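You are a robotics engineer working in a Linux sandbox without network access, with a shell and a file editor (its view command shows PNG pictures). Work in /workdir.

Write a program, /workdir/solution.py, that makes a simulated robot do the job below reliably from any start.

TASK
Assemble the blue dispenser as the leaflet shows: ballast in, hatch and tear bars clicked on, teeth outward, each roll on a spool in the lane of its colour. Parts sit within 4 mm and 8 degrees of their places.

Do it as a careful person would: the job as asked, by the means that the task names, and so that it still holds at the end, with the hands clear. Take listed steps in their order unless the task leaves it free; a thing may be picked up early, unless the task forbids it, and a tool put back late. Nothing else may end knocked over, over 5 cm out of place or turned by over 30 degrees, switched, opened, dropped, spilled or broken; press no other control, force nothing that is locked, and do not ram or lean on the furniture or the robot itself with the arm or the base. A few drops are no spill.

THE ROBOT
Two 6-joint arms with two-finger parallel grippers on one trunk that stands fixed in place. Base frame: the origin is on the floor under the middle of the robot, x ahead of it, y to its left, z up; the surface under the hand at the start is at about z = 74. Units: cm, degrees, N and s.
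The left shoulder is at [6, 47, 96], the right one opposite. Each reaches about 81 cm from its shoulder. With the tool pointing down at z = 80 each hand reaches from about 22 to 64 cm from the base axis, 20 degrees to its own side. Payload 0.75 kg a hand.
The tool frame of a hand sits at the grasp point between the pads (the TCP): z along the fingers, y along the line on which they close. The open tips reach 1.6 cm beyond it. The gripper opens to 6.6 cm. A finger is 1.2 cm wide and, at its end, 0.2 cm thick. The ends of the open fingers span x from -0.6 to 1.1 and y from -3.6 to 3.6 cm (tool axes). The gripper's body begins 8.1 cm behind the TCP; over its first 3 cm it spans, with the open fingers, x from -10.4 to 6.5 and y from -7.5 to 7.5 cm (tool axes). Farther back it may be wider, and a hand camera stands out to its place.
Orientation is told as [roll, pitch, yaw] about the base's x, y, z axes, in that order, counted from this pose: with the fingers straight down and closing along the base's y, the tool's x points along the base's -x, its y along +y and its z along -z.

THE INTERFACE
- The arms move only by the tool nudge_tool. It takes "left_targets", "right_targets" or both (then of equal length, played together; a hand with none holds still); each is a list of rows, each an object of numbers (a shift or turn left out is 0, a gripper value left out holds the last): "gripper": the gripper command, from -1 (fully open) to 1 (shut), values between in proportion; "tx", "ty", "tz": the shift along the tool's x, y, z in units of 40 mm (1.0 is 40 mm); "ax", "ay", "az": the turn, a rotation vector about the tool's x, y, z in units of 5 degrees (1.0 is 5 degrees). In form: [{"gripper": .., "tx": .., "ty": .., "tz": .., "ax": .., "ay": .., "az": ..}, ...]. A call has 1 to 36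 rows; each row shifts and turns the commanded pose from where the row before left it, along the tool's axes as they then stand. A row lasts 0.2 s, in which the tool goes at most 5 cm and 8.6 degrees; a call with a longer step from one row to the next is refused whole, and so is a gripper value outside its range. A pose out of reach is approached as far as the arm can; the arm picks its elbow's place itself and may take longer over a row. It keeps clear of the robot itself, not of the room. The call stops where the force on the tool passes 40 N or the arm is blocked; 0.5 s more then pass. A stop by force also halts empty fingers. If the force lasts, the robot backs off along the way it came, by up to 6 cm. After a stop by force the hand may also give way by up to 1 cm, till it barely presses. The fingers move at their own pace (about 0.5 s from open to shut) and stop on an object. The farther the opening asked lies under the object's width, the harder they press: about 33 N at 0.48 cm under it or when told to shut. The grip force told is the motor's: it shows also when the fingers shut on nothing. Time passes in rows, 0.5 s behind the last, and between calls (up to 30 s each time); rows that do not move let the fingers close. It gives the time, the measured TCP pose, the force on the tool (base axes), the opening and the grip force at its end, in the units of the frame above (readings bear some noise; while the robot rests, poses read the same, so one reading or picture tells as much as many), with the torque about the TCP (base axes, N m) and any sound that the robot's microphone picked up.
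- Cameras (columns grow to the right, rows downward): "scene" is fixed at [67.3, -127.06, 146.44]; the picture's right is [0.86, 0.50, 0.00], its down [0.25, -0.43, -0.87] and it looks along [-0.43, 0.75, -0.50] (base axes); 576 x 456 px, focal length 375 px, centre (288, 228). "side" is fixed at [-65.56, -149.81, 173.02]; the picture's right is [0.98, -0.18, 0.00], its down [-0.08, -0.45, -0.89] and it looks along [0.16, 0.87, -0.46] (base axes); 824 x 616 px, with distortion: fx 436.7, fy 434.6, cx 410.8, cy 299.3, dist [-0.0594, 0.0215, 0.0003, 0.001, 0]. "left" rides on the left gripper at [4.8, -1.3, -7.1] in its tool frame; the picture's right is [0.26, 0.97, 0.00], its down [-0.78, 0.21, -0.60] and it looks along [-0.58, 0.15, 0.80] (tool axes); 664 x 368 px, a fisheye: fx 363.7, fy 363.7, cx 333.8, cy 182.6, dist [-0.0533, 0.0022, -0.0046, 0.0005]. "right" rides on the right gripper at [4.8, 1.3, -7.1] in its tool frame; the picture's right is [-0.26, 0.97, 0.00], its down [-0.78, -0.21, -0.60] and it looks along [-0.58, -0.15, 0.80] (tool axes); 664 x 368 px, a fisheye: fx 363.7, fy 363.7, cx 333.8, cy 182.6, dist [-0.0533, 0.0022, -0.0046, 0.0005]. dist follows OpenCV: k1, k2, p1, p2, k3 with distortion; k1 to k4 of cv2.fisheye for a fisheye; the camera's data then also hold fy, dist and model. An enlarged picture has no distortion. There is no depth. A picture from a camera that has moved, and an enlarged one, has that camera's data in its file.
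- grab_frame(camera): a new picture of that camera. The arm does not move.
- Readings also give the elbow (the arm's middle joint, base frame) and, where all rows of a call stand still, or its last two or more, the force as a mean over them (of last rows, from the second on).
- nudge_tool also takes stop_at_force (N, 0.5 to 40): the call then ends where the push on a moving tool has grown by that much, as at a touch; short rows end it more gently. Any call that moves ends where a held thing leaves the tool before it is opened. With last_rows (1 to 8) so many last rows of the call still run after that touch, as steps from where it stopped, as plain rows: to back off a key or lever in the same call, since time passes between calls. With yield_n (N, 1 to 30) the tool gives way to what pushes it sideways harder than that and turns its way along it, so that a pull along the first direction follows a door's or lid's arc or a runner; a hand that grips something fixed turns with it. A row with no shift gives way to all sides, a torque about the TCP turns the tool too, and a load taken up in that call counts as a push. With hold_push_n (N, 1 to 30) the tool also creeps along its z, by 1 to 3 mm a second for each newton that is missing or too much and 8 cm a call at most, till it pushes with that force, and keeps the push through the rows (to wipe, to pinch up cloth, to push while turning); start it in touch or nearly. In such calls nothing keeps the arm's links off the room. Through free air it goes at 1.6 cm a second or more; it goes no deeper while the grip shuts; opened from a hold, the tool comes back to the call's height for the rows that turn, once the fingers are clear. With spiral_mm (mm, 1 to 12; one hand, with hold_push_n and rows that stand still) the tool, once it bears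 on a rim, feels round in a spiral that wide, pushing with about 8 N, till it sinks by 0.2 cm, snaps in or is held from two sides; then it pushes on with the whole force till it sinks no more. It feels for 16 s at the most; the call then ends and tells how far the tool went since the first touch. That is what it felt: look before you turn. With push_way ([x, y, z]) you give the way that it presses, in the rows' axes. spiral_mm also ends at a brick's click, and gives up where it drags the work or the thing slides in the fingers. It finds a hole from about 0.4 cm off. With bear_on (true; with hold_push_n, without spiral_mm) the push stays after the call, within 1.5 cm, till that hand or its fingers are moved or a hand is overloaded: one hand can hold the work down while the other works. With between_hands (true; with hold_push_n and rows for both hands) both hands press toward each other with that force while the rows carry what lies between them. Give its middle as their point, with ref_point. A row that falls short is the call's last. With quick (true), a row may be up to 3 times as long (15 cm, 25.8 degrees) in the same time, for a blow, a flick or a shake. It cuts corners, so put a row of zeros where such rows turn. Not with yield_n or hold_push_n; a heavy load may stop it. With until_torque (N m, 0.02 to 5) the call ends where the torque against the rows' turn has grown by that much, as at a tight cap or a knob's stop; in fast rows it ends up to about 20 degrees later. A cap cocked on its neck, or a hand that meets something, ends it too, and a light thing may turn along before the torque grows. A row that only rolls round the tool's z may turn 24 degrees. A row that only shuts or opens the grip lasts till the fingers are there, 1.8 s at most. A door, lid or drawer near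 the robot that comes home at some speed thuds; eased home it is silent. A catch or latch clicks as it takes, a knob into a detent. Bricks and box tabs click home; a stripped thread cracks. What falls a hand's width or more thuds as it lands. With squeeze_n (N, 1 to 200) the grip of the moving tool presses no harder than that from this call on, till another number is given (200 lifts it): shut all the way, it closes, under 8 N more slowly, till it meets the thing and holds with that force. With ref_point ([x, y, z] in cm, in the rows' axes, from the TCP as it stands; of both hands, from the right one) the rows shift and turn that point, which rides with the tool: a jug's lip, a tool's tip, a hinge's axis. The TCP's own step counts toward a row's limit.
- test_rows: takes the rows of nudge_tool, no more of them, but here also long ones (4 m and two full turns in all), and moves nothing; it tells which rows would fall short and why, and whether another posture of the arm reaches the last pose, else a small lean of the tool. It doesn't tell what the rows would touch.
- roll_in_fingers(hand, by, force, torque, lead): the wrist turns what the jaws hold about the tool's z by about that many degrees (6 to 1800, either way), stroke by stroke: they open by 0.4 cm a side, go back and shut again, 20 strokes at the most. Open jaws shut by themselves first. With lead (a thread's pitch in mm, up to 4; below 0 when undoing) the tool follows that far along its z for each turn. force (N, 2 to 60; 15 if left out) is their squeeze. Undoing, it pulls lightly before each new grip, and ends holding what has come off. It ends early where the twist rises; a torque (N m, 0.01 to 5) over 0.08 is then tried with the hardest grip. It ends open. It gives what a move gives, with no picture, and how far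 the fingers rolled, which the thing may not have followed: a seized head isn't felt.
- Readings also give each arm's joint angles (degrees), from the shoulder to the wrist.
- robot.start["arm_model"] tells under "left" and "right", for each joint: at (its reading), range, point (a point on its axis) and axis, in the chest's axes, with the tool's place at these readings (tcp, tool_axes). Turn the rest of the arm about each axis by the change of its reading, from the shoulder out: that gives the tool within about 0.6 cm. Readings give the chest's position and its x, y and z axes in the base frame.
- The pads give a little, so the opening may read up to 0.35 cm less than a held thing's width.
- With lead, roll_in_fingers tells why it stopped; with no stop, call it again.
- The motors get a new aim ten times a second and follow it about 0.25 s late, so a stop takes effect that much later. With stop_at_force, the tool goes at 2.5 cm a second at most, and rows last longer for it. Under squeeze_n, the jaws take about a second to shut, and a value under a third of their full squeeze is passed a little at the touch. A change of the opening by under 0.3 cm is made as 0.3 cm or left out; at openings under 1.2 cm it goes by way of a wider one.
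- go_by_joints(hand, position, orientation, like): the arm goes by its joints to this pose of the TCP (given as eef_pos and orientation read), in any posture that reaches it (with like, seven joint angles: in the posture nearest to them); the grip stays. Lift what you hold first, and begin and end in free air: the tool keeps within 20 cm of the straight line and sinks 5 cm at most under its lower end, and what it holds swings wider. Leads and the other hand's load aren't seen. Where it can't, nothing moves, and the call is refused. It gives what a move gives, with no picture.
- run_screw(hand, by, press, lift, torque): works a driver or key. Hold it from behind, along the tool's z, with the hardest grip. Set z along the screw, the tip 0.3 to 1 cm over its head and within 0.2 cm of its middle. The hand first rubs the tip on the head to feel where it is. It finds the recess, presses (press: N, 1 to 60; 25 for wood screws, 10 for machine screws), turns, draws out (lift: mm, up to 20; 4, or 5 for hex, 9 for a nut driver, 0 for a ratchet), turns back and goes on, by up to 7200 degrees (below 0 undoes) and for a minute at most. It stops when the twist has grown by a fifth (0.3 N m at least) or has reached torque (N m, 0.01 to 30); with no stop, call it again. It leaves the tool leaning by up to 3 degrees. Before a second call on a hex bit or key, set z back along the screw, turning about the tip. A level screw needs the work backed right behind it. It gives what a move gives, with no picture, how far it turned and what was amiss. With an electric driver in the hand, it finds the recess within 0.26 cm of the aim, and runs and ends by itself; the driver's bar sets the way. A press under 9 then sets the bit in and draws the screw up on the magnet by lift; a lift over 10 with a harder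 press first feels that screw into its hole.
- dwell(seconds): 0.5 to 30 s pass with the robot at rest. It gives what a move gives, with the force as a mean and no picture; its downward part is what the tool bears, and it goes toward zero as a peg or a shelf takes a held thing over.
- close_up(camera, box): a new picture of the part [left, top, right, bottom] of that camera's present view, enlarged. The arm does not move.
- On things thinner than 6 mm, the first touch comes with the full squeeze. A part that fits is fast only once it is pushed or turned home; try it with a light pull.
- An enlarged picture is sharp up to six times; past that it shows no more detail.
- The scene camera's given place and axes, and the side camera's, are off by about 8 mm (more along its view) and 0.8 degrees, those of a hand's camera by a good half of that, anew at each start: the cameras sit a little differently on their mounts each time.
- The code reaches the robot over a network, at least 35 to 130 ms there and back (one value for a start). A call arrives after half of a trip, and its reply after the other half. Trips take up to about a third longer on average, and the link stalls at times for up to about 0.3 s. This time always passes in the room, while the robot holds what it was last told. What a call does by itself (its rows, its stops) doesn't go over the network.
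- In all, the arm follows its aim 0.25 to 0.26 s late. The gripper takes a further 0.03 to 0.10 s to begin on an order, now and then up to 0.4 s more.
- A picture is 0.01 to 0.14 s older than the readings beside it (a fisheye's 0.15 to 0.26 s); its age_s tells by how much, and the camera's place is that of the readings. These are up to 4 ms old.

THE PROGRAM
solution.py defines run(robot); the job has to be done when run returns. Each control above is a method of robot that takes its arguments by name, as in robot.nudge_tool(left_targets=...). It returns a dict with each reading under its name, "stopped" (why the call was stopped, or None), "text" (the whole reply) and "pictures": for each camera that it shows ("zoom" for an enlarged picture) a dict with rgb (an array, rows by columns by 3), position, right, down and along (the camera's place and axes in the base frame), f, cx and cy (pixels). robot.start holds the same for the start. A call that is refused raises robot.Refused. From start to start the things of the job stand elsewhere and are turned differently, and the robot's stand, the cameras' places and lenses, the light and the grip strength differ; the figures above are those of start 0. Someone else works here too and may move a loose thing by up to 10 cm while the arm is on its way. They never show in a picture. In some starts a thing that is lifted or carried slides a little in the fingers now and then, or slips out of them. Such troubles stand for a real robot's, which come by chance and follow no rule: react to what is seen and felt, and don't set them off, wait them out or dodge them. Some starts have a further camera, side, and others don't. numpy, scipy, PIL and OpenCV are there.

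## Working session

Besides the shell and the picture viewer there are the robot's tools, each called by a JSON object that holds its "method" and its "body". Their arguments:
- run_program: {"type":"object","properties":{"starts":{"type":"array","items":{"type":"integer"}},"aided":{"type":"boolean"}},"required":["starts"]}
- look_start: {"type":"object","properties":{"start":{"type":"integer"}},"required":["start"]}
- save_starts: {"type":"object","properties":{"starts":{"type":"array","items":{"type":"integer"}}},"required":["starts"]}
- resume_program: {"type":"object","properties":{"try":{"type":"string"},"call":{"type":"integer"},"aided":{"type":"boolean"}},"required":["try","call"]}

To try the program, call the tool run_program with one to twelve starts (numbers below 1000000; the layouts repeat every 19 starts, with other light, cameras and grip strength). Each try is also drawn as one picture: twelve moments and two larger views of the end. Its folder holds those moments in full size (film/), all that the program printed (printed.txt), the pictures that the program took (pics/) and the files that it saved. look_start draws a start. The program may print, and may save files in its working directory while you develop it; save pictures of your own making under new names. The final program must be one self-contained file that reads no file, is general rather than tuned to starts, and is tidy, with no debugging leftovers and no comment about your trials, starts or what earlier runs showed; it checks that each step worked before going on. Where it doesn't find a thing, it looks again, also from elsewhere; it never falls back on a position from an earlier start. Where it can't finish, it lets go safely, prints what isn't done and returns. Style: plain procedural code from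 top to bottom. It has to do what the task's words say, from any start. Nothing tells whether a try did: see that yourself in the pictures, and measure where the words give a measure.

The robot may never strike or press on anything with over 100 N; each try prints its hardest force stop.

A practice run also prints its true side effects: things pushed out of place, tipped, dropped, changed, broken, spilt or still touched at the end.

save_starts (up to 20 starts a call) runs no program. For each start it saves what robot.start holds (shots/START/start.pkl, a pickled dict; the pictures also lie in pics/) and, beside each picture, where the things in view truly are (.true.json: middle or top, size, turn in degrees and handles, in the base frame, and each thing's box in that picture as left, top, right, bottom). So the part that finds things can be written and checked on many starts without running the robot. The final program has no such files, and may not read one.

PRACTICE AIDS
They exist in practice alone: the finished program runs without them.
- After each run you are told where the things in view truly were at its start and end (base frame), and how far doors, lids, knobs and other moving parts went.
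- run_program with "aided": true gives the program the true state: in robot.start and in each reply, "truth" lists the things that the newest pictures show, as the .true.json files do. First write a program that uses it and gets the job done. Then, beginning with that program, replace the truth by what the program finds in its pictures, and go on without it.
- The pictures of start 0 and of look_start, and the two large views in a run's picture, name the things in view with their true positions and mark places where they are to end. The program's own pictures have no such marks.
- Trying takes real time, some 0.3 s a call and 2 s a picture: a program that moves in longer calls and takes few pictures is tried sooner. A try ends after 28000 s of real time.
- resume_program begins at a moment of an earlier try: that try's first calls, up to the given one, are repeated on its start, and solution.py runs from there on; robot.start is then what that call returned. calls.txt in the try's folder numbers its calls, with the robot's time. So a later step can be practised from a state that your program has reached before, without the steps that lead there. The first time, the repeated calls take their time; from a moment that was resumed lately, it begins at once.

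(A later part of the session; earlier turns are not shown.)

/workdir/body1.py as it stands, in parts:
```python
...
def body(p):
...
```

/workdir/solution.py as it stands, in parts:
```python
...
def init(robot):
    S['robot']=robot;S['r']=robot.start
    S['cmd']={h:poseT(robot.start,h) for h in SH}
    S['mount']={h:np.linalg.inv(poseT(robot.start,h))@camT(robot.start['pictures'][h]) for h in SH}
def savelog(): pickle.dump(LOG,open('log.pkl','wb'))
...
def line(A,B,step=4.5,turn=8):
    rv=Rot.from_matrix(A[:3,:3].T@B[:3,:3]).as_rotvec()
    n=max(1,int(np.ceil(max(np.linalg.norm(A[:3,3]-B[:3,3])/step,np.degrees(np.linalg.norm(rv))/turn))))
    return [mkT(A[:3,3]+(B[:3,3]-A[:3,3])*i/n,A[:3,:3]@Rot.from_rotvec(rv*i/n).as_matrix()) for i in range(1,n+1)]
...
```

```bash
mkdir -p /workdir/src && cd /workdir/src && cat > a_core.py <<'E'
"""Assembles the three-lane tape dispenser with two arms and their hand cameras. Units: cm, degrees, N."""
import itertools

import cv2
import numpy as np
from scipy import ndimage
from scipy.optimize import least_squares
from scipy.spatial import ConvexHull
from scipy.spatial.transform import Rotation

TABLE = 74.0
HANDS = ("right", "left")
OTHER = {"right": "left", "left": "right"}
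DOWN = np.diag([-1.0, 1.0, -1.0])   # tool axes with the fingers straight down
OPEN = 6.6
TIP = np.array([0.33, 0.0, 1.5])    # middle between the fingertips, in the tool frame

STATE = {}                          # the robot, its last reply, the things found
ARM = {}                            # for each hand: calibration, joints, command, load


class Trouble(Exception):
    """A step that did not work."""


# ---------------------------------------------------------------- poses

inv = np.linalg.inv
norm = np.linalg.norm


def pose(place=(0, 0, 0), axes=np.eye(3)):
    T = np.eye(4)
    T[:3, :3] = axes
    T[:3, 3] = place
    return T


def turn(axis, degrees):
    c, s = np.cos(np.radians(degrees)), np.sin(np.radians(degrees))
    if axis == "x":
        return np.array([[1, 0, 0], [0, c, -s], [0, s, c]])
    if axis == "y":
        return np.array([[c, 0, s], [0, 1, 0], [-s, 0, c]])
    return np.array([[c, -s, 0], [s, c, 0], [0, 0, 1]])


def apply(T, points):
    return np.asarray(points, float) @ T[:3, :3].T + T[:3, 3]


def from_six(six):
    return pose(six[:3], Rotation.from_rotvec(np.radians(six[3:6])).as_matrix())


def to_six(T):
    return np.r_[T[:3, 3], Rotation.from_matrix(T[:3, :3]).as_rotvec(degrees=True)]


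def lifted(T, height):
    return pose((0, 0, height)) @ T


def heading(vector):
    return np.degrees(np.arctan2(vector[1], vector[0]))


def flat(x, y, yaw, z=TABLE):
    return pose((x, y, z), turn("z", yaw))


def gap(A, B):
    """Distance and angle between two poses."""
    six = to_six(inv(A) @ B)
    return norm(six[:3]), norm(six[3:])


def straight(A, B, step=1.0):
    six = to_six(inv(A) @ B)
    count = max(1, int(np.ceil(max(norm(six[:3]) / step, norm(six[3:]) / (2 * step)))))
    return [A @ from_six(six * i / count) for i in range(1, count + 1)]


# ---------------------------------------------------------------- the arms' kinematics

SHOULDER = {"left": np.array([6.0, 47.0, 96.0]), "right": np.array([6.0, -47.0, 96.0])}
AXES = "zyyzyz"
LINKS = np.array([[0, 0, 0], [5.955, 0, 30], [0, 0, 30], [0, 0, 0], [0, 0, 19.97], [0, 0, 0]])
LINK_MASS = np.array([0, 0.79, 0.32, 0.41, 0.115, 0.55])
LINK_MIDDLE = np.array([[0, 0, 0], [2, 0, 20], [0, 0, 10.5], [0, 0, -5], [0, 0, 4.7], [-1, 0, -8]])
JOINT_MIN = np.array([-100, -60, 24, -150, 12, -168])
JOINT_MAX = np.array([100, 66, 165, 150, 121, 168])


def forward(hand, q):
    """Tool pose, the joints' places and axes, and the gravity torque on each joint."""
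    R, p = np.eye(3), SHOULDER[hand]
    axes, places, middles = [], [], []
    for axis, angle, link, middle in zip(AXES, q, LINKS, LINK_MIDDLE):
        axes.append(R[:, "xyz".index(axis)])
        places.append(p)
        R = R @ turn(axis, angle)
        middles.append(p + R @ middle)
        p = p + R @ link
    axes, places = np.array(axes), np.array(places)
    mass = np.cumsum(LINK_MASS[::-1])[::-1, None]
    lever = np.cumsum((np.array(middles) * LINK_MASS[:, None])[::-1], axis=0)[::-1] - places * mass
    return pose(p, R), places, axes, 0.0981 * (axes[:, 1] * lever[:, 0] - axes[:, 0] * lever[:, 1])


def backward(hand, T):
    """Joint angles for a tool pose, or None beyond the arm's length."""
    wrist = T[:3, 3] - LINKS[4, 2] * T[:3, 2] - SHOULDER[hand]
    out, upper, fore = np.hypot(wrist[0], wrist[1]), norm(LINKS[1]), LINKS[2, 2]
    cosine = (wrist @ wrist - upper ** 2 - fore ** 2) / (2 * upper * fore)
    if abs(cosine) > 1:
        return None
    bend, crank = np.arccos(cosine), np.arctan2(LINKS[1, 0], LINKS[1, 2])
    lean = np.arctan2(out, wrist[2]) - np.arctan2(fore * np.sin(bend), upper + fore * cosine) - crank
    q = [heading(wrist), np.degrees(lean), np.degrees(bend + crank)]
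    M = (turn("z", q[0]) @ turn("y", q[1] + q[2])).T @ T[:3, :3]
    return np.r_[q, heading(M[:2, 2]), np.degrees(np.arccos(np.clip(M[2, 2], -1, 1))), heading((-M[2, 0], M[2, 1]))]


def true_pose(hand, q, calibration=None):
    """Where the fingers are at these joint readings."""
    offset, flex, flange = ARM[hand]["calibration"] if calibration is None else calibration
    return forward(hand, q + offset + flex * forward(hand, q)[3])[0] @ from_six(flange)


def joints_for(hand, T):
    """The joint readings that bring the fingers to T, or None where the arm can't."""
    offset, flex, flange = ARM[hand]["calibration"]
    q = backward(hand, T @ inv(from_six(flange)))
    if q is None:
        return None
    q = q - offset - flex * forward(hand, q - offset)[3]
    return q if np.all(q > JOINT_MIN) and np.all(q < JOINT_MAX) else None


def tool(hand):
    return true_pose(hand, ARM[hand]["q"])


def read_pose(reply, hand):
    axes = Rotation.from_euler("xyz", reply[hand + "_orientation"], degrees=True).as_matrix() @ DOWN
    return pose(reply[hand + "_eef_pos"], axes)


def take_readings(reply):
    STATE["reply"] = reply
    for hand in HANDS:
        q = backward(hand, read_pose(reply, hand))
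        if q is not None:
            ARM[hand]["q"] = q
        ARM[hand]["opening"] = reply[hand + "_opening"]


# ---------------------------------------------------------------- motion against the joints' friction

SLACK = np.array([0.33, 2.4, 0.75, 0.5, 0.8, 0.5])        # dead band of each joint
SAG = np.array([0.0, -0.6, 0.28, 0.0, -0.2, -0.05])       # middle of that band


def send(hand, commands, opening=None, **options):
    """Plays commanded joint angles as rows of nudge_tool; returns why it stopped, or None."""
    arm = ARM[hand]
    rows, T = [], forward(hand, arm["command"])[0]
    for command in commands:
        for target in straight(T, forward(hand, command)[0], 4.2):
            six = to_six(inv(T) @ target) / [4, 4, 4, 5, 5, 5]
            rows.append(dict(zip(("tx", "ty", "tz", "ax", "ay", "az"), six.tolist())))
            T = target
    if opening is not None:
        rows[0]["gripper"] = float(np.clip(1 - opening / 3.3, -1, 1))
    arm["command"] = commands[-1]
    for first in range(0, len(rows), 35):
        reply = STATE["robot"].nudge_tool(**{hand + "_targets": rows[first:first + 35] + [{}]}, **options)
        take_readings(reply)
        if reply["stopped"]:
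            forget_command(hand)
            return reply["stopped"]
    return None


def forget_command(hand):
    """After a stop or a push the command lies somewhere in the dead band."""
    ARM[hand]["command"] = ARM[hand]["q"] + SAG
    ARM[hand]["side"] = np.zeros(6)


def follow(hand, path, opening=None, dead=0.03, **options):
    """Moves through joint readings, crossing each joint's dead band where it turns back."""
    arm = ARM[hand]
    reached, lag, side = arm["q"].copy(), arm["command"] - arm["q"], arm["side"].copy()
    commands = []
    for q in path:
        moves = np.abs(q - reached) > dead
        new_side = np.where(moves, np.sign(q - reached), side)
        lag = lag + (new_side - side) * arm["slack"] / 2
        reached, side = np.where(moves, q, reached), new_side
        commands.append(reached + lag)
    arm["side"] = side
    return send(hand, commands, opening, **options)


def settle(hand, T, within=0.06, tries=6):
    """Corrects the pose until the fingertips are that near; returns what is left."""
    arm = ARM[hand]
    goal = joints_for(hand, T)
    if goal is None:
        raise Trouble("a pose is out of reach")
    for attempt in range(tries + 1):
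        distance, angle = gap(tool(hand), T)
        left = max(distance, angle / 6)
        if left < within or attempt == tries:
            return left
        before, lag, side = arm["q"].copy(), arm["command"] - arm["q"], arm["side"].copy()
        if follow(hand, [goal], dead=within * np.array([0.4, 0.4, 0.6, 1.0, 1.0, 2.0])):
            return left
        crossed = (side * arm["side"] < 0) & ((arm["q"] - before) * arm["side"] > 0.06)
        felt = np.clip(np.abs(arm["command"] - arm["q"] - lag), 0.4 * SLACK, 1.6 * SLACK)
        arm["slack"] = np.where(crossed, 0.3 * arm["slack"] + 0.7 * felt, arm["slack"])


def slide(hand, T, opening=None, step=1.0, **options):
    """Moves the fingers along a straight line."""
    path = [joints_for(hand, P) for P in straight(tool(hand), T, step)]
    if any(q is None for q in path):
        raise Trouble("a straight move is out of reach")
    return follow(hand, path, opening, **options)


def joint_line(hand, a, b, step=3.0):
    distance, angle = gap(forward(hand, a)[0], forward(hand, b)[0])
    count = 1 + int(max(distance / step, angle / (2 * step), np.abs(b - a).max() / (2 * step)))
    return [a + (b - a) * i / count for i in range(1, count + 1)]


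def grip(hand, opening, **options):
    send(hand, [ARM[hand]["command"]] * 4, opening, **options)
    return ARM[hand]["opening"]

E
cat > b_edges.py <<'E'

# ---------------------------------------------------------------- shapes, as convex solids with edges

def box(x0, x1, y0, y1, z0, z1):
    return [(x, y, z) for x in (x0, x1) for y in (y0, y1) for z in (z0, z1)]


def slab(x0, x1, outline):
    return [(x, y, z) for x in (x0, x1) for y, z in outline]


def loop(points):
    return [(points[i - 1], points[i]) for i in range(len(points))]


def circle(radius, z, count=48):
    return [(radius * np.cos(a), radius * np.sin(a), z) for a in np.arange(count) * 2 * np.pi / count]


def faces(solid):
    planes = ConvexHull(np.array(solid, float)).equations
    return planes[np.unique(planes.round(4), axis=0, return_index=True)[1]]


def shape(solids, lines=(), rounded=(), step=0.2):
    """Points along the edges of solids and along drawn lines; rounded solids only hide what is behind."""
    planes = [faces(solid) for solid in solids]
    edges = [(a, b, True) for a, b in lines]
    for solid, own in zip(solids, planes):
        touching = np.abs(np.array(solid) @ own[:, :3].T + own[:, 3]) < 1e-3
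        for i, j in itertools.combinations(range(len(solid)), 2):
            shared = own[touching[i] & touching[j], :3]
            if len(shared) == 2 and shared[0] @ shared[1] < 0.85:
                edges.append((solid[i], solid[j], False))
    points, ways, drawn = [], [], []
    for a, b, is_line in edges:
        a, b = np.array(a, float), np.array(b, float)
        count = max(1, int(norm(b - a) / step))
        points += [a + (b - a) * (k + 0.5) / count for k in range(count)]
        ways += [(b - a) / norm(b - a)] * count
        drawn += [is_line] * count
    points, ways = np.array(points), np.array(ways)
    u = np.cross(ways, [0.31, 0.57, 0.76])
    u /= norm(u, axis=1, keepdims=True)
    filled = np.zeros(len(points))
    for a in np.arange(24) * np.pi / 12 if solids else ():
        probe = points + 0.02 * (np.cos(a) * u + np.sin(a) * np.cross(ways, u))
        filled += np.any([(probe @ own[:, :3].T + own[:, 3]).max(1) < 0 for own in planes], axis=0)
    real = np.array(drawn) | ((np.abs(filled - 12) > 1.5) & (filled < 22))
    return {"points": points[real], "ways": ways[real], "planes": planes + [faces(solid) for solid in rounded]}


def thinned(model, keep):
    return dict(model, points=model["points"][keep], ways=model["ways"][keep])


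def hidden(planes, points, eye):
    result = np.zeros(len(points), bool)
    rays = eye - points
    for own in planes:
        outside, rate = points @ own[:, :3].T + own[:, 3] + 0.03, rays @ own[:, :3].T
        along = -outside / np.where(np.abs(rate) < 1e-9, 1e-9, rate)
        result |= np.where(rate < 0, along, 0).max(1).clip(0) < np.where(rate >= 0, along, 1).min(1).clip(None, 1)
    return result


def fingers(opening, length, margin=0.0):
    """The two wedge-shaped fingers in the tool frame."""
    return [[(TIP[0] + x, side * (opening / 2 + y), TIP[2] - back + (0 if back else margin))
             for back in (0, length)
             for x in (0.5 + 0.192 * back + margin, -0.5 - 0.363 * back - margin)
             for y in (-0.01 + 0.101 * back - margin, 0.175 + 0.443 * back + margin)] for side in (-1, 1)]


def body_shape():
    half, end, deck, floor, wall, notch = 8.9, 10.75, 3.79, 1.02, 1.75, 2.45
    solids = [box(-half, half, -end, end, 0, floor), box(-half, half, -end, -6.88, floor, deck),
              box(-half, half, -3.84, -2.37, floor, deck), box(-half, -5.03, -6.88, -3.84, floor, deck),
              box(5.03, half, -6.88, -3.84, floor, deck)]
    front = [(-2.37, floor), (-2.37, 4.55), (-0.7, 6.71), (1.13, 8.55), (2.67, 9.13)]
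    back = [(4.85, 9.13), (6.38, 8.88), (8.94, 7.36), (end, 4.02), (end, floor)]
    lines = []
    for x in LANES:
        solids.append(slab(x - 1.79, x + 1.79, [(-end, deck), (-10.46, 6.99), (-8.58, 6.99), (-7.99, deck)]))
        solids.append(box(x - 1.07, x + 1.07, -9.8, -9.25, 6.99, 7.55))
        for a, b in ((x - wall, x - notch), (x + wall, x + notch)):
            solids.append(slab(a, b, front + [(3.3, 8.1), (3.3, floor)]))
            solids.append(slab(a, b, back + [(4.23, floor), (4.23, 8.1)]))
            solids.append(box(a, b, 3.3, 4.23, floor, 6.52))
        lines += loop([(x - 1.51, -3.19, deck), (x + 1.51, -3.19, deck), (x + 1.51, -2.45, deck), (x - 1.51, -2.45, deck)])
        lines += loop([(x - 1.63, -end, 0.95), (x + 1.63, -end, 0.95), (x + 1.63, -end, 2.8), (x - 1.63, -end, 2.8)])
    borders = [-half] + [x + side * notch for x in LANES for side in (-1, 1)] + [half]
    solids += [slab(a, b, front + back) for a, b in zip(borders[::2], borders[1::2])]
    return shape(solids, lines)


LANES = (-5.61, 0.0, 5.61)
MODELS = {"body": body_shape()}


# ---------------------------------------------------------------- pictures, and fitting shapes to them

def project(picture, points):
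    """Pixels of points given in the camera's axes."""
    x, y, z = np.atleast_2d(points).T
    if picture.get("model") == "fisheye":
        radius = np.hypot(x, y) + 1e-9
        angle, k = np.arctan2(radius, z), picture["dist"]
        scale = angle * (1 + k[0] * angle ** 2 + k[1] * angle ** 4 + k[2] * angle ** 6 + k[3] * angle ** 8) / radius
    else:
        scale = 1 / np.maximum(z, 1e-3)
    return np.c_[picture["cx"] + picture["f"] * scale * x, picture["cy"] + picture.get("fy", picture["f"]) * scale * y]


def prepared(hand, picture):
    """Adds what the fits need: the camera's true pose, a smoothed copy, and what stands before the lens."""
    arm = ARM[hand]
    return dict(picture, hand=hand, q=arm["q"], camera=tool(hand) @ arm["mount"], maps={},
                smooth=cv2.GaussianBlur(np.sqrt(picture["rgb"].astype(np.float32) + 10), (0, 0), 0.8),
                screens=[(arm["mount"], [faces(solid) for solid in fingers(arm["opening"], 8.0, 0.06)])])


def wide_view(hand):
    return prepared(hand, STATE["robot"].grab_frame(camera=hand)["pictures"][hand])


def close_view(hand, points, margin=15):
    """An enlarged picture that takes in these points of the room."""
    lens = STATE["robot"].start["pictures"][hand]
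    height, width = lens["rgb"].shape[:2]
    pixels = project(lens, apply(inv(tool(hand) @ ARM[hand]["mount"]), np.atleast_2d(points)))
    low, high = pixels.min(0).clip(0, (width, height)), pixels.max(0).clip(0, (width, height))
    half = int(np.clip((high - low).max() / 2 + margin, 40, height / 2))
    u, v = ((low + high) / 2).clip(half, (width - half, height - half)).astype(int).tolist()
    reply = STATE["robot"].close_up(camera=hand, box=[u - half, v - half, u + half, v + half])
    return prepared(hand, reply["pictures"]["zoom"])


def in_sight(picture, points):
    """Which points (camera axes) lie in the picture with nothing before them."""
    height, width = picture["rgb"].shape[:2]
    pixels = project(picture, points)
    seen = (points[:, 2] > 1) & np.all((pixels > 3) & (pixels < (width - 4, height - 4)), axis=1)
    for frame, planes in picture["screens"]:
        seen[seen] = ~hidden(planes, apply(frame, points[seen]), frame[:3, 3])
    return seen


def visible(model, picture, T):
    seen = in_sight(picture, apply(T, model["points"]))
    seen[seen] = ~hidden(model["planes"], model["points"][seen], inv(T)[:3, 3])
    return thinned(model, seen)


def edge_pixels(model, picture, T):
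    pixels = project(picture, apply(T, model["points"]))
    along = project(picture, apply(T, model["points"] + 0.01 * model["ways"])) - pixels
    return pixels, along / (norm(along, axis=1, keepdims=True) + 1e-9)


def nearest_edges(model, picture, T, reach):
    """For each model point the image edge beside it: its pixel, its normal and its strength."""
    pixels, along = edge_pixels(model, picture, T)
    normal, steps = np.c_[-along[:, 1], along[:, 0]], np.arange(-reach - 2, reach + 3)
    profile = 0
    for shift in range(-2, 3):
        at = ((pixels + shift * along)[:, None] + steps[None, :, None] * normal[:, None]).astype(np.float32)
        profile = profile + cv2.remap(picture["smooth"], at[..., 0], at[..., 1], cv2.INTER_LINEAR,
                                      borderMode=cv2.BORDER_REPLICATE) / 5
    slope = norm(profile[:, 2:] - profile[:, :-2], axis=2)
    before, here, after = slope[:, :-2], slope[:, 1:-1], slope[:, 2:]
    strength = np.where((here >= before) & (here > after) & (here > 0.15), np.minimum(here / 0.8, 1), 0)
    offset = steps[2:-2] + (0.5 * (before - after) / np.minimum(before - 2 * here + after, -1e-6)).clip(-1, 1)
    best = np.arange(len(pixels)), (strength * np.exp(-0.5 * (steps[2:-2] / (0.6 * reach)) ** 2)).argmax(1)
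    return pixels + normal * offset[best][:, None], normal, strength[best]


def fit(model, picture, T, spread, reaches=(12, 9, 7, 5, 4, 3, 3), anchor=None):
    """Draws the pose T (camera axes) onto the picture's edges. It may leave its anchor by about spread
    along and about the model's axes. Returns the share of edge points that match, and the pose."""
    anchor = T if anchor is None else anchor
    six, prior = to_six(inv(anchor) @ T), np.diag(4 / np.square(spread))
    for reach in reaches:
        seen = visible(model, picture, anchor @ from_six(six))
        if len(seen["points"]) < 12:
            return 0.0, T
        found, normal, strength = nearest_edges(seen, picture, anchor @ from_six(six), reach)

        def misses(at):
            return ((found - project(picture, apply(anchor @ from_six(at), seen["points"]))) * normal).sum(1)

        for _ in range(3):
            miss = misses(six)
            slopes = np.array([(miss - misses(six + 1e-3 * unit)) / 1e-3 for unit in np.eye(6)]).T
            weight = strength / (1 + (miss / (0.25 * reach)) ** 2) ** 2
            six = six + np.linalg.solve(slopes.T @ (slopes * weight[:, None]) + prior,
                                        slopes.T @ (weight * miss) - prior @ six)
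    return np.mean(strength * (np.abs(misses(six)) < 0.4 * reaches[-1])), anchor @ from_six(six)


def edge_maps(picture, shrink):
    """How strongly an edge of each of eight directions passes through each pixel of a shrunk picture."""
    if shrink not in picture["maps"]:
        small = cv2.resize(picture["smooth"], None, fx=1 / shrink, fy=1 / shrink, interpolation=cv2.INTER_AREA)
        gx, gy = cv2.Sobel(small, cv2.CV_32F, 1, 0) / 4, cv2.Sobel(small, cv2.CV_32F, 0, 1) / 4
        maps = []
        for angle in np.arange(8, dtype=np.float32) * np.float32(np.pi / 8):
            across = norm(gx * np.cos(angle) + gy * np.sin(angle), axis=2)
            along = norm(gy * np.cos(angle) - gx * np.sin(angle), axis=2)
            edge = np.clip(across - 1.5 * along - 0.1, 0, 0.6) / 0.6
            maps.append(cv2.GaussianBlur(edge, (0, 0), 1.2) - cv2.GaussianBlur(edge, (0, 0), 6))
        picture["maps"][shrink] = np.array(maps)
    return picture["maps"][shrink]


def search(model, picture, guesses, reach, shrink=3):
    """Shifts each guess across the picture by up to reach pixels; returns them, best match first."""
    reach = max(1, int(reach / shrink))
    maps = np.pad(edge_maps(picture, shrink), ((0, 0), (reach + 1,) * 2, (reach + 1,) * 2))
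    sample = thinned(model, np.random.default_rng(0).permutation(len(model["points"]))[:750])
    results = []
    for T in guesses:
        seen = visible(sample, picture, T)
        if len(seen["points"]) < 12:
            continue
        pixels, along = edge_pixels(seen, picture, T)
        bins = np.round(np.arctan2(along[:, 0], -along[:, 1]) % np.pi / (np.pi / 8)).astype(int) % 8
        corners = np.round((pixels + 0.5) / shrink + 0.5).astype(int)
        score = sum(maps[b, v:v + 2 * reach + 1, u:u + 2 * reach + 1] for b, (u, v) in zip(bins, corners))
        dv, du = (np.array(np.unravel_index(score.argmax(), score.shape)) - reach) * shrink
        middle = apply(T, seen["points"]).mean(0)
        shift = np.array([du, dv, 0]) * middle[2] / picture["f"]
        results.append((score.max() / (len(bins) + 20), pose(shift) @ T))
    return [T for _, T in sorted(results, key=lambda result: -result[0])]

E
cat > c_calib.py <<'E'

# ---------------------------------------------------------------- the hand cameras and the joints' offsets

FLEX = np.array([0, 0, 0, 0.5, 0.35, 0])     # degrees per N m of gravity torque
FREE = (5, 5, 5, 10, 10, 10)


def wake_up(robot):
    """Reads the start and finds each camera's place on its hand from the fingers in its picture."""
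    STATE.clear()
    STATE.update(robot=robot, things=[], sightings=[])
    for hand in HANDS:
        ARM[hand] = dict(calibration=np.array([np.zeros(6), FLEX, np.zeros(6)]), slack=SLACK.copy(), holds=None)
    take_readings(robot.start)
    for hand in HANDS:
        arm, lens = ARM[hand], robot.start["pictures"][hand]
        arm["command"], arm["side"] = arm["q"].copy(), np.zeros(6)
        camera = pose(lens["position"], np.array([lens["right"], lens["down"], lens["along"]]).T)
        arm["mount"] = inv(read_pose(robot.start, hand)) @ camera
        arm["mount"] = from_six(to_six(arm["mount"]))
        find_fingers(hand, lens)


def find_fingers(hand, lens):
    arm = ARM[hand]
    picture = dict(prepared(hand, lens), screens=[])
    model = shape(fingers(arm["opening"], 3.6), step=0.08)
    model = thinned(model, model["points"][:, 2] > -1.9)
    guesses = [pose((0, 0, depth)) @ inv(arm["mount"]) for depth in np.arange(-1.5, 1.6, 0.3)]
    fits = [fit(model, picture, T, (5, 5, 5, 0.25, 0.25, 0.25)) for T in search(model, picture, guesses, 50, 2)[:3]]
    quality, T = max(fits, key=lambda result: result[0])
    if quality > 0.5:
        arm["mount"] = inv(T)
    return quality


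def sight_body(picture, guess, reach=70):
    """The body's pose in the camera's axes, from a guess in the room that may be some degrees off."""
    T = inv(picture["camera"]) @ guess
    middle = apply(T, (0, 0, 4))
    guesses = [pose(middle * (scale - 1), Rotation.from_rotvec(middle / norm(middle) * np.radians(a)).as_matrix()) @ T
               for a in range(-6, 7, 2) for scale in (0.96, 1, 1.04)]
    fits = [fit(MODELS["body"], picture, T, FREE, (14, 10, 10, 7, 7, 5, 5, 3, 3))
            for T in search(MODELS["body"], picture, guesses, reach)[:2]]
    return max(fits, key=lambda result: result[0], default=(0, None))


def calibrate(body):
    """Fits both arms' joint offsets and the body's place to all sightings of the body."""
    prior = np.array([np.zeros(6), FLEX, np.zeros(6)])
    spread = np.array([[1.5, 0.5, 0.5, 2.5, 2.5, 2.5], [0, 0.02, 0.08, 0.25, 0.2, 0], [0.05, 0.05, 0.08, 0.2, 0.2, 0]])

    def unpack(x):
        return body @ flat(*x[:3], z=0), dict(zip(HANDS, prior + spread * x[3:].reshape(2, 3, 6)))

    def misses(x):
        place, calibration = unpack(x)
        rows = [to_six(inv(true_pose(hand, q, calibration[hand])) @ place @ inv(ARM[hand]["mount"] @ T))
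                for hand, q, T in STATE["sightings"]]
        return np.r_[np.ravel(np.array(rows) / [0.04, 0.04, 0.04, 0.12, 0.12, 0.12]), x[3:]]

    result = least_squares(misses, np.zeros(39), max_nfev=4)
    result = least_squares(misses, result.x, loss="cauchy", f_scale=3, max_nfev=6)
    place, calibration = unpack(result.x)
    for hand in HANDS:
        ARM[hand]["calibration"] = calibration[hand]
    return place, np.abs(result.fun[:-36]).reshape(-1, 6).max(1)


def view_pose(hand, point, distance, axes):
    """The tool pose with these axes from which the camera sees a point above the fingertips."""
    mount = ARM[hand]["mount"]
    ray = axes @ mount[:3, :3] @ np.array([0, -0.1, 1])
    return pose(np.asarray(point) - distance * ray / norm(ray) - axes @ mount[:3, 3], axes)

E
cd /workdir && cat > dev.py <<'E'

# ================= development harness
import pickle, time
np.set_printoptions(precision=2, suppress=True, linewidth=200)
LOG = []
class Spy:
    def __init__(s, robot): s.r = robot; s.start = robot.start; s.Refused = robot.Refused; s.n = 0
    def __getattr__(s, name):
        def call(**kw):
            r = getattr(s.r, name)(**kw); s.n += 1
            if name not in ('grab_frame', 'close_up'):
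                LOG.append(dict(kind=name, n=s.n, kw=kw, r={k: v for k, v in r.items() if k != 'pictures'}, arm={h: {k: np.copy(ARM[h][k]) for k in ('command', 'side', 'q')} for h in HANDS}))
                extra = [l for l in r['text'].split('\n') if not l.startswith(('clock', 'left_', 'right_', 'chest', 'left joints', 'right joints'))]
                if extra or r['stopped']: print('   [%d] %s %s' % (s.n, r['stopped'] or '', ' | '.join(extra)[:400]))
            if r.get('truth'): STATE['truth'] = r['truth']
            return r
        return call
_prepared = prepared
def prepared(hand, picture):
    p = _prepared(hand, picture)
    q = {k: v for k, v in p.items() if k not in ('smooth', 'maps', 'rgb')}
    q['png'] = cv2.imencode('.jpg', p['rgb'], [cv2.IMWRITE_JPEG_QUALITY, 98, cv2.IMWRITE_JPEG_SAMPLING_FACTOR, cv2.IMWRITE_JPEG_SAMPLING_FACTOR_444])[1]
    LOG.append(dict(kind='pic', n=STATE['robot'].n, pic=q, tool=tool(hand), tag=STATE.get('tag'), truth=STATE.get('truth'), opening=ARM[hand]['opening'], other=tool(OTHER[hand])))
    return p
def savelog():
    pickle.dump(LOG, open('log.pkl', 'wb'))
def checkpoint():
    pickle.dump((ARM, {k: v for k, v in STATE.items() if k != 'robot'}), open('cp_%04d.pkl' % STATE['robot'].n, 'wb'))
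    print('CHECKPOINT', STATE['robot'].n)
E
cat > exp.py <<'E'
def truth(name):
    return [t for t in STATE['robot'].start['truth'] if name in t['name']]
def tpose(t): return flat(t['centre'][0], t['centre'][1], t['yaw'], t['centre'][2] - t['size'][2] / 2)
def swing(h, T, opening=None):
    q = joints_for(h, T)
    if q is None: raise Trouble('unreach %s %s' % (T[:3, 3], backward(h, T)))
    return follow(h, joint_line(h, ARM[h]['q'], q), opening)
def park(h): swing(h, pose([28, 38 if h == 'left' else -38, 98], DOWN))
def axes_for(yaw, tilt=0, way=0): return turn('z', way) @ turn('y', -tilt) @ turn('z', -way) @ turn('z', yaw) @ DOWN
def calib_all(B):
    rng = np.random.default_rng(1)
    P = apply(B, (0, 0, 4)); corners = apply(B, box(-9, 9, -11, 11, 0, 8))
    for h in HANDS:
        park(OTHER[h]); c = []
        while len(c) < 7:
            T = view_pose(h, P, rng.uniform(23, 32), axes_for(rng.uniform(-90, 190) * (1 if h == 'right' else -1), rng.uniform(0, 50), rng.uniform(-180, 180)))
            q = joints_for(h, T)
            if q is None: continue
            pts = apply(T, [[0, 0, 2], [-11, 0, -9], [0, 8, -8], [0, -8, -8], [7, 0, -8]])
            if pts[:, 2].min() < 88 or pts[:, 0].min() < 24 or pts[:, 0].max() > 60 or abs(q[3]) > 100: continue
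            c.append((q[5], T))
        for _, T in sorted(c, key=lambda a: a[0]):
            if min(true_pose(h, q)[2, 3] for q in joint_line(h, ARM[h]['q'], joints_for(h, T))) < 87: continue
            swing(h, T); STATE['tag'] = 'cal'
            pic = close_view(h, corners); ql, Tb = sight_body(pic, B)
            if ql > .5: STATE['sightings'].append((h, pic['q'], Tb))
            else: print('cal miss', ql)
    park('left')
    B, res = calibrate(B); print('cal', res, B[:3, 3], heading(B[:3, 0]))
    for h in HANDS: print(ARM[h]['calibration'].round(2).tolist())
    return B
E
cat > x1.py <<'E'
def run(robot):
    wake_up(Spy(robot))
    try:
        B = STATE['B'] = calib_all(tpose(truth('body')[0])); checkpoint()
        for h, names in (('right', ('ballast weight', 'hatch', 'tear bar', 'cream')), ('left', ('red', 'spool'))):
            for n in names:
                t = min(truth(n), key=lambda t: norm(t['centre'] - SHOULDER[h]) + 100 * (t['name'] == 'spool board')); P = np.array(t['centre']); k = 0
                az = heading(P - SHOULDER[h])
                for yaw, tilt, way in ((0, 0, 0), (80, 20, 0), (-80, 20, 0), (0, 30, 0), (60,45,40), (-60, 45, -40), (0,-25,0)):
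                    T = view_pose(h, P, 17 if 'bar' in n else 21, axes_for(az + yaw, tilt, az + way))
                    if joints_for(h, T) is None: continue
                    swing(h, lifted(T, 6)) if joints_for(h, lifted(T, 6)) is not None else 0
                    swing(h, T); n0 = STATE['robot'].n; e0 = gap(tool(h), T); e = settle(h, T)
                    print(n, yaw, tilt, 'first', np.array(e0), 'left %.2f' % e, 'its', STATE['robot'].n - n0, ARM[h]['slack'])
                    STATE['tag'] = (n, t); close_view(h, apply(tpose(t), box(*[s * a / 2 for a in t['size'][:2] for s in (-1, 1)], 0, t['size'][2])), 10)
                slide(h, lifted(tool(h), 5))
            park(h)
    finally: savelog()
E
cat > build.sh <<'E'
#!/bin/bash
# build.sh files... : sources + dev harness + experiment
cd /workdir; cat src/[a-z]_*.py "$@" > solution.py; python3 -c "import ast;ast.parse(open('solution.py').read())"
E
chmod +x build.sh; ./build.sh dev.py exp.py x1.py; python3 - <<'E'
import time,pickle
t=time.time();exec(open('/workdir/solution.py').read());print(time.time()-t)
class R: Refused=Exception
for s in (0,9):
    R.start=pickle.load(open(f'/workdir/shots/{s}/start.pkl','rb'));t=time.time();wake_up(Spy(R));print(time.time()-t,[ARM[h]['mount'][:3,3] for h in HANDS],ARM['right']['q'],forward('right',ARM['right']['q'])[3])
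E
```

```text
1.3003897666931152
0.36231207847595215 [array([ 5.06,  0.83, -7.15]), array([ 5.01, -1.46, -6.99])] [ 56.16  38.31  42.36  -0.09 100.36  56.14] [ 0.    7.53  3.27  0.05  0.02 -0.  ]
0.31081080436706543 [array([ 4.52,  1.24, -7.08]), array([ 4.1 , -1.4 , -6.88])] [53.17 23.66 59.86  0.04 97.27 53.07] [ 0.    6.45  3.29  0.04  0.02 -0.  ]
```

{"method": "run_program", "body": {"starts": [9], "aided": true}}

```text
start 9: the program crashed; ended at 187 s after 109 calls; force stops 0; side effects: none; picture: runs/009_start9/film.png
truly, at the start (base frame, cm): blue dispenser body middle [42.9, -0.1, 78.6], turned -83.0 degrees; axle spool middle [28.9, 14.5, 76.7], turned 93.0 degrees; cream stay tape roll middle [51.9, -40.3, 75.5], turned 179.0 degrees; axle spool middle [38.9, 15.1, 76.7], turned 93.0 degrees; purple stay tape roll middle [55.8, 32.3, 75.5], turned 149.0 degrees; axle spool middle [48.9, 15.7, 76.7], turned 93.0 degrees; red stay tape roll middle [29.7, 26.0, 75.5], turned -84.0 degrees; iron ballast weight middle [34.5, -32.2, 75.0], turned -164.0 degrees; steel tear bar middle [60.6, -16.8, 74.5], turned 140.0 degrees; steel tear bar middle [59.7, -7.8, 74.5], turned -27.0 degrees; steel tear bar middle [41.8, -23.7, 74.5], turned 71.0 degrees; black ballast hatch middle [48.6, -19.7, 74.9], turned 105.0 degrees; spool board middle [38.9, 15.1, 74.6], turned -87.0 degrees
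truly, at the end (base frame, cm): blue dispenser body middle [42.9, -0.1, 78.6], turned -83.0 degrees; axle spool middle [28.9, 14.5, 76.7], turned 93.0 degrees; cream stay tape roll middle [51.9, -40.3, 75.5], turned 179.0 degrees; axle spool middle [38.9, 15.1, 76.7], turned 93.0 degrees; purple stay tape roll middle [55.8, 32.3, 75.5], turned 149.0 degrees; axle spool middle [48.9, 15.7, 76.7], turned 93.0 degrees; red stay tape roll middle [29.7, 26.0, 75.5], turned -84.0 degrees; iron ballast weight middle [33.7, -32.8, 75.0], turned -164.0 degrees; steel tear bar middle [60.6, -16.8, 74.5], turned 140.0 degrees; steel tear bar middle [59.7, -7.8, 74.5], turned -27.0 degrees; steel tear bar middle [41.8, -23.7, 74.5], turned 71.0 degrees; black ballast hatch middle [48.6, -19.7, 74.9], turned 105.0 degrees; spool board middle [38.9, 15.1, 74.6], turned -87.0 degrees; dispenser leaflet middle [78.7, 10.3, 87.3], turned -83.0 degrees; short partition middle [51.3, -61.7, 76.8], turned -84.0 degrees; short partition middle [55.7, -61.2, 76.8], turned -84.0 degrees
cal [0.79 1.87 0.97 1.7  0.76 1.71 0.68 1.86 1.54 0.51 0.34 1.2  1.21 2.35] [43.27 -0.09 73.95] -82.69690715339003
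[[0.48, 0.1, 0.01, -1.01, -1.66, 4.03], [0.0, 0.0, 0.02, 0.44, 0.37, 0.0], [0.05, -0.02, 0.08, 0.25, -0.2, 0.0]]
[[1.14, -0.06, 0.08, -2.28, -0.06, 0.98], [0.0, -0.01, 0.01, 0.53, 0.36, 0.0], [0.06, -0.01, 0.15, -0.14, -0.11, 0.0]]
CHECKPOINT 31
ballast weight 0 0 first [0.11 0.42] left 0.08 its 6 [0.16 1.28 0.48 0.21 0.36 0.34]
ballast weight 80 20 first [0.2  0.65] left 0.05 its 2 [0.18 1.28 0.43 0.2  0.37 0.39]
ballast weight -80 20 first [0.39 0.44] left 0.04 its 4 [0.14 1.28 0.43 0.52 0.44 0.64]
ballast weight 0 -25 first [0.21 0.45] left 0.06 its 3 [0.14 1.28 0.46 0.32 0.44 0.31]
hatch 0 0 first [0.35 0.61] left 0.15 its 6 [0.14 1.28 0.39 0.3  0.4  0.31]
hatch 80 20 first [0.63 0.81] left 0.10 its 6 [0.13 1.28 0.43 0.21 0.41 0.21]
hatch -80 20 first [0.94 1.01] left 0.11 its 6 [0.13 1.28 0.43 0.2  0.36 0.21]
hatch 60 45 first [0.41 0.44] left 0.05 its 1 [0.13 1.28 0.43 0.2  0.36 0.21]
hatch -60 45 first [0.67 0.71] left 0.22 its 6 [0.13 1.28 0.34 0.24 0.35 0.2 ]
hatch 0 -25 first [0.3  0.74] left 0.13 its 6 [0.13 1.59 0.48 0.31 0.38 0.2 ]
Traceback (most recent call last):
  File "solution.py", line 629, in run
    slide(h, lifted(tool(h), 5))
    ~~~~~^^^^^^^^^^^^^^^^^^^^^^^
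  File "solution.py", line 230, in slide
    raise Trouble("a straight move is out of reach")
<run_path>.Trouble: a straight move is out of reach
```

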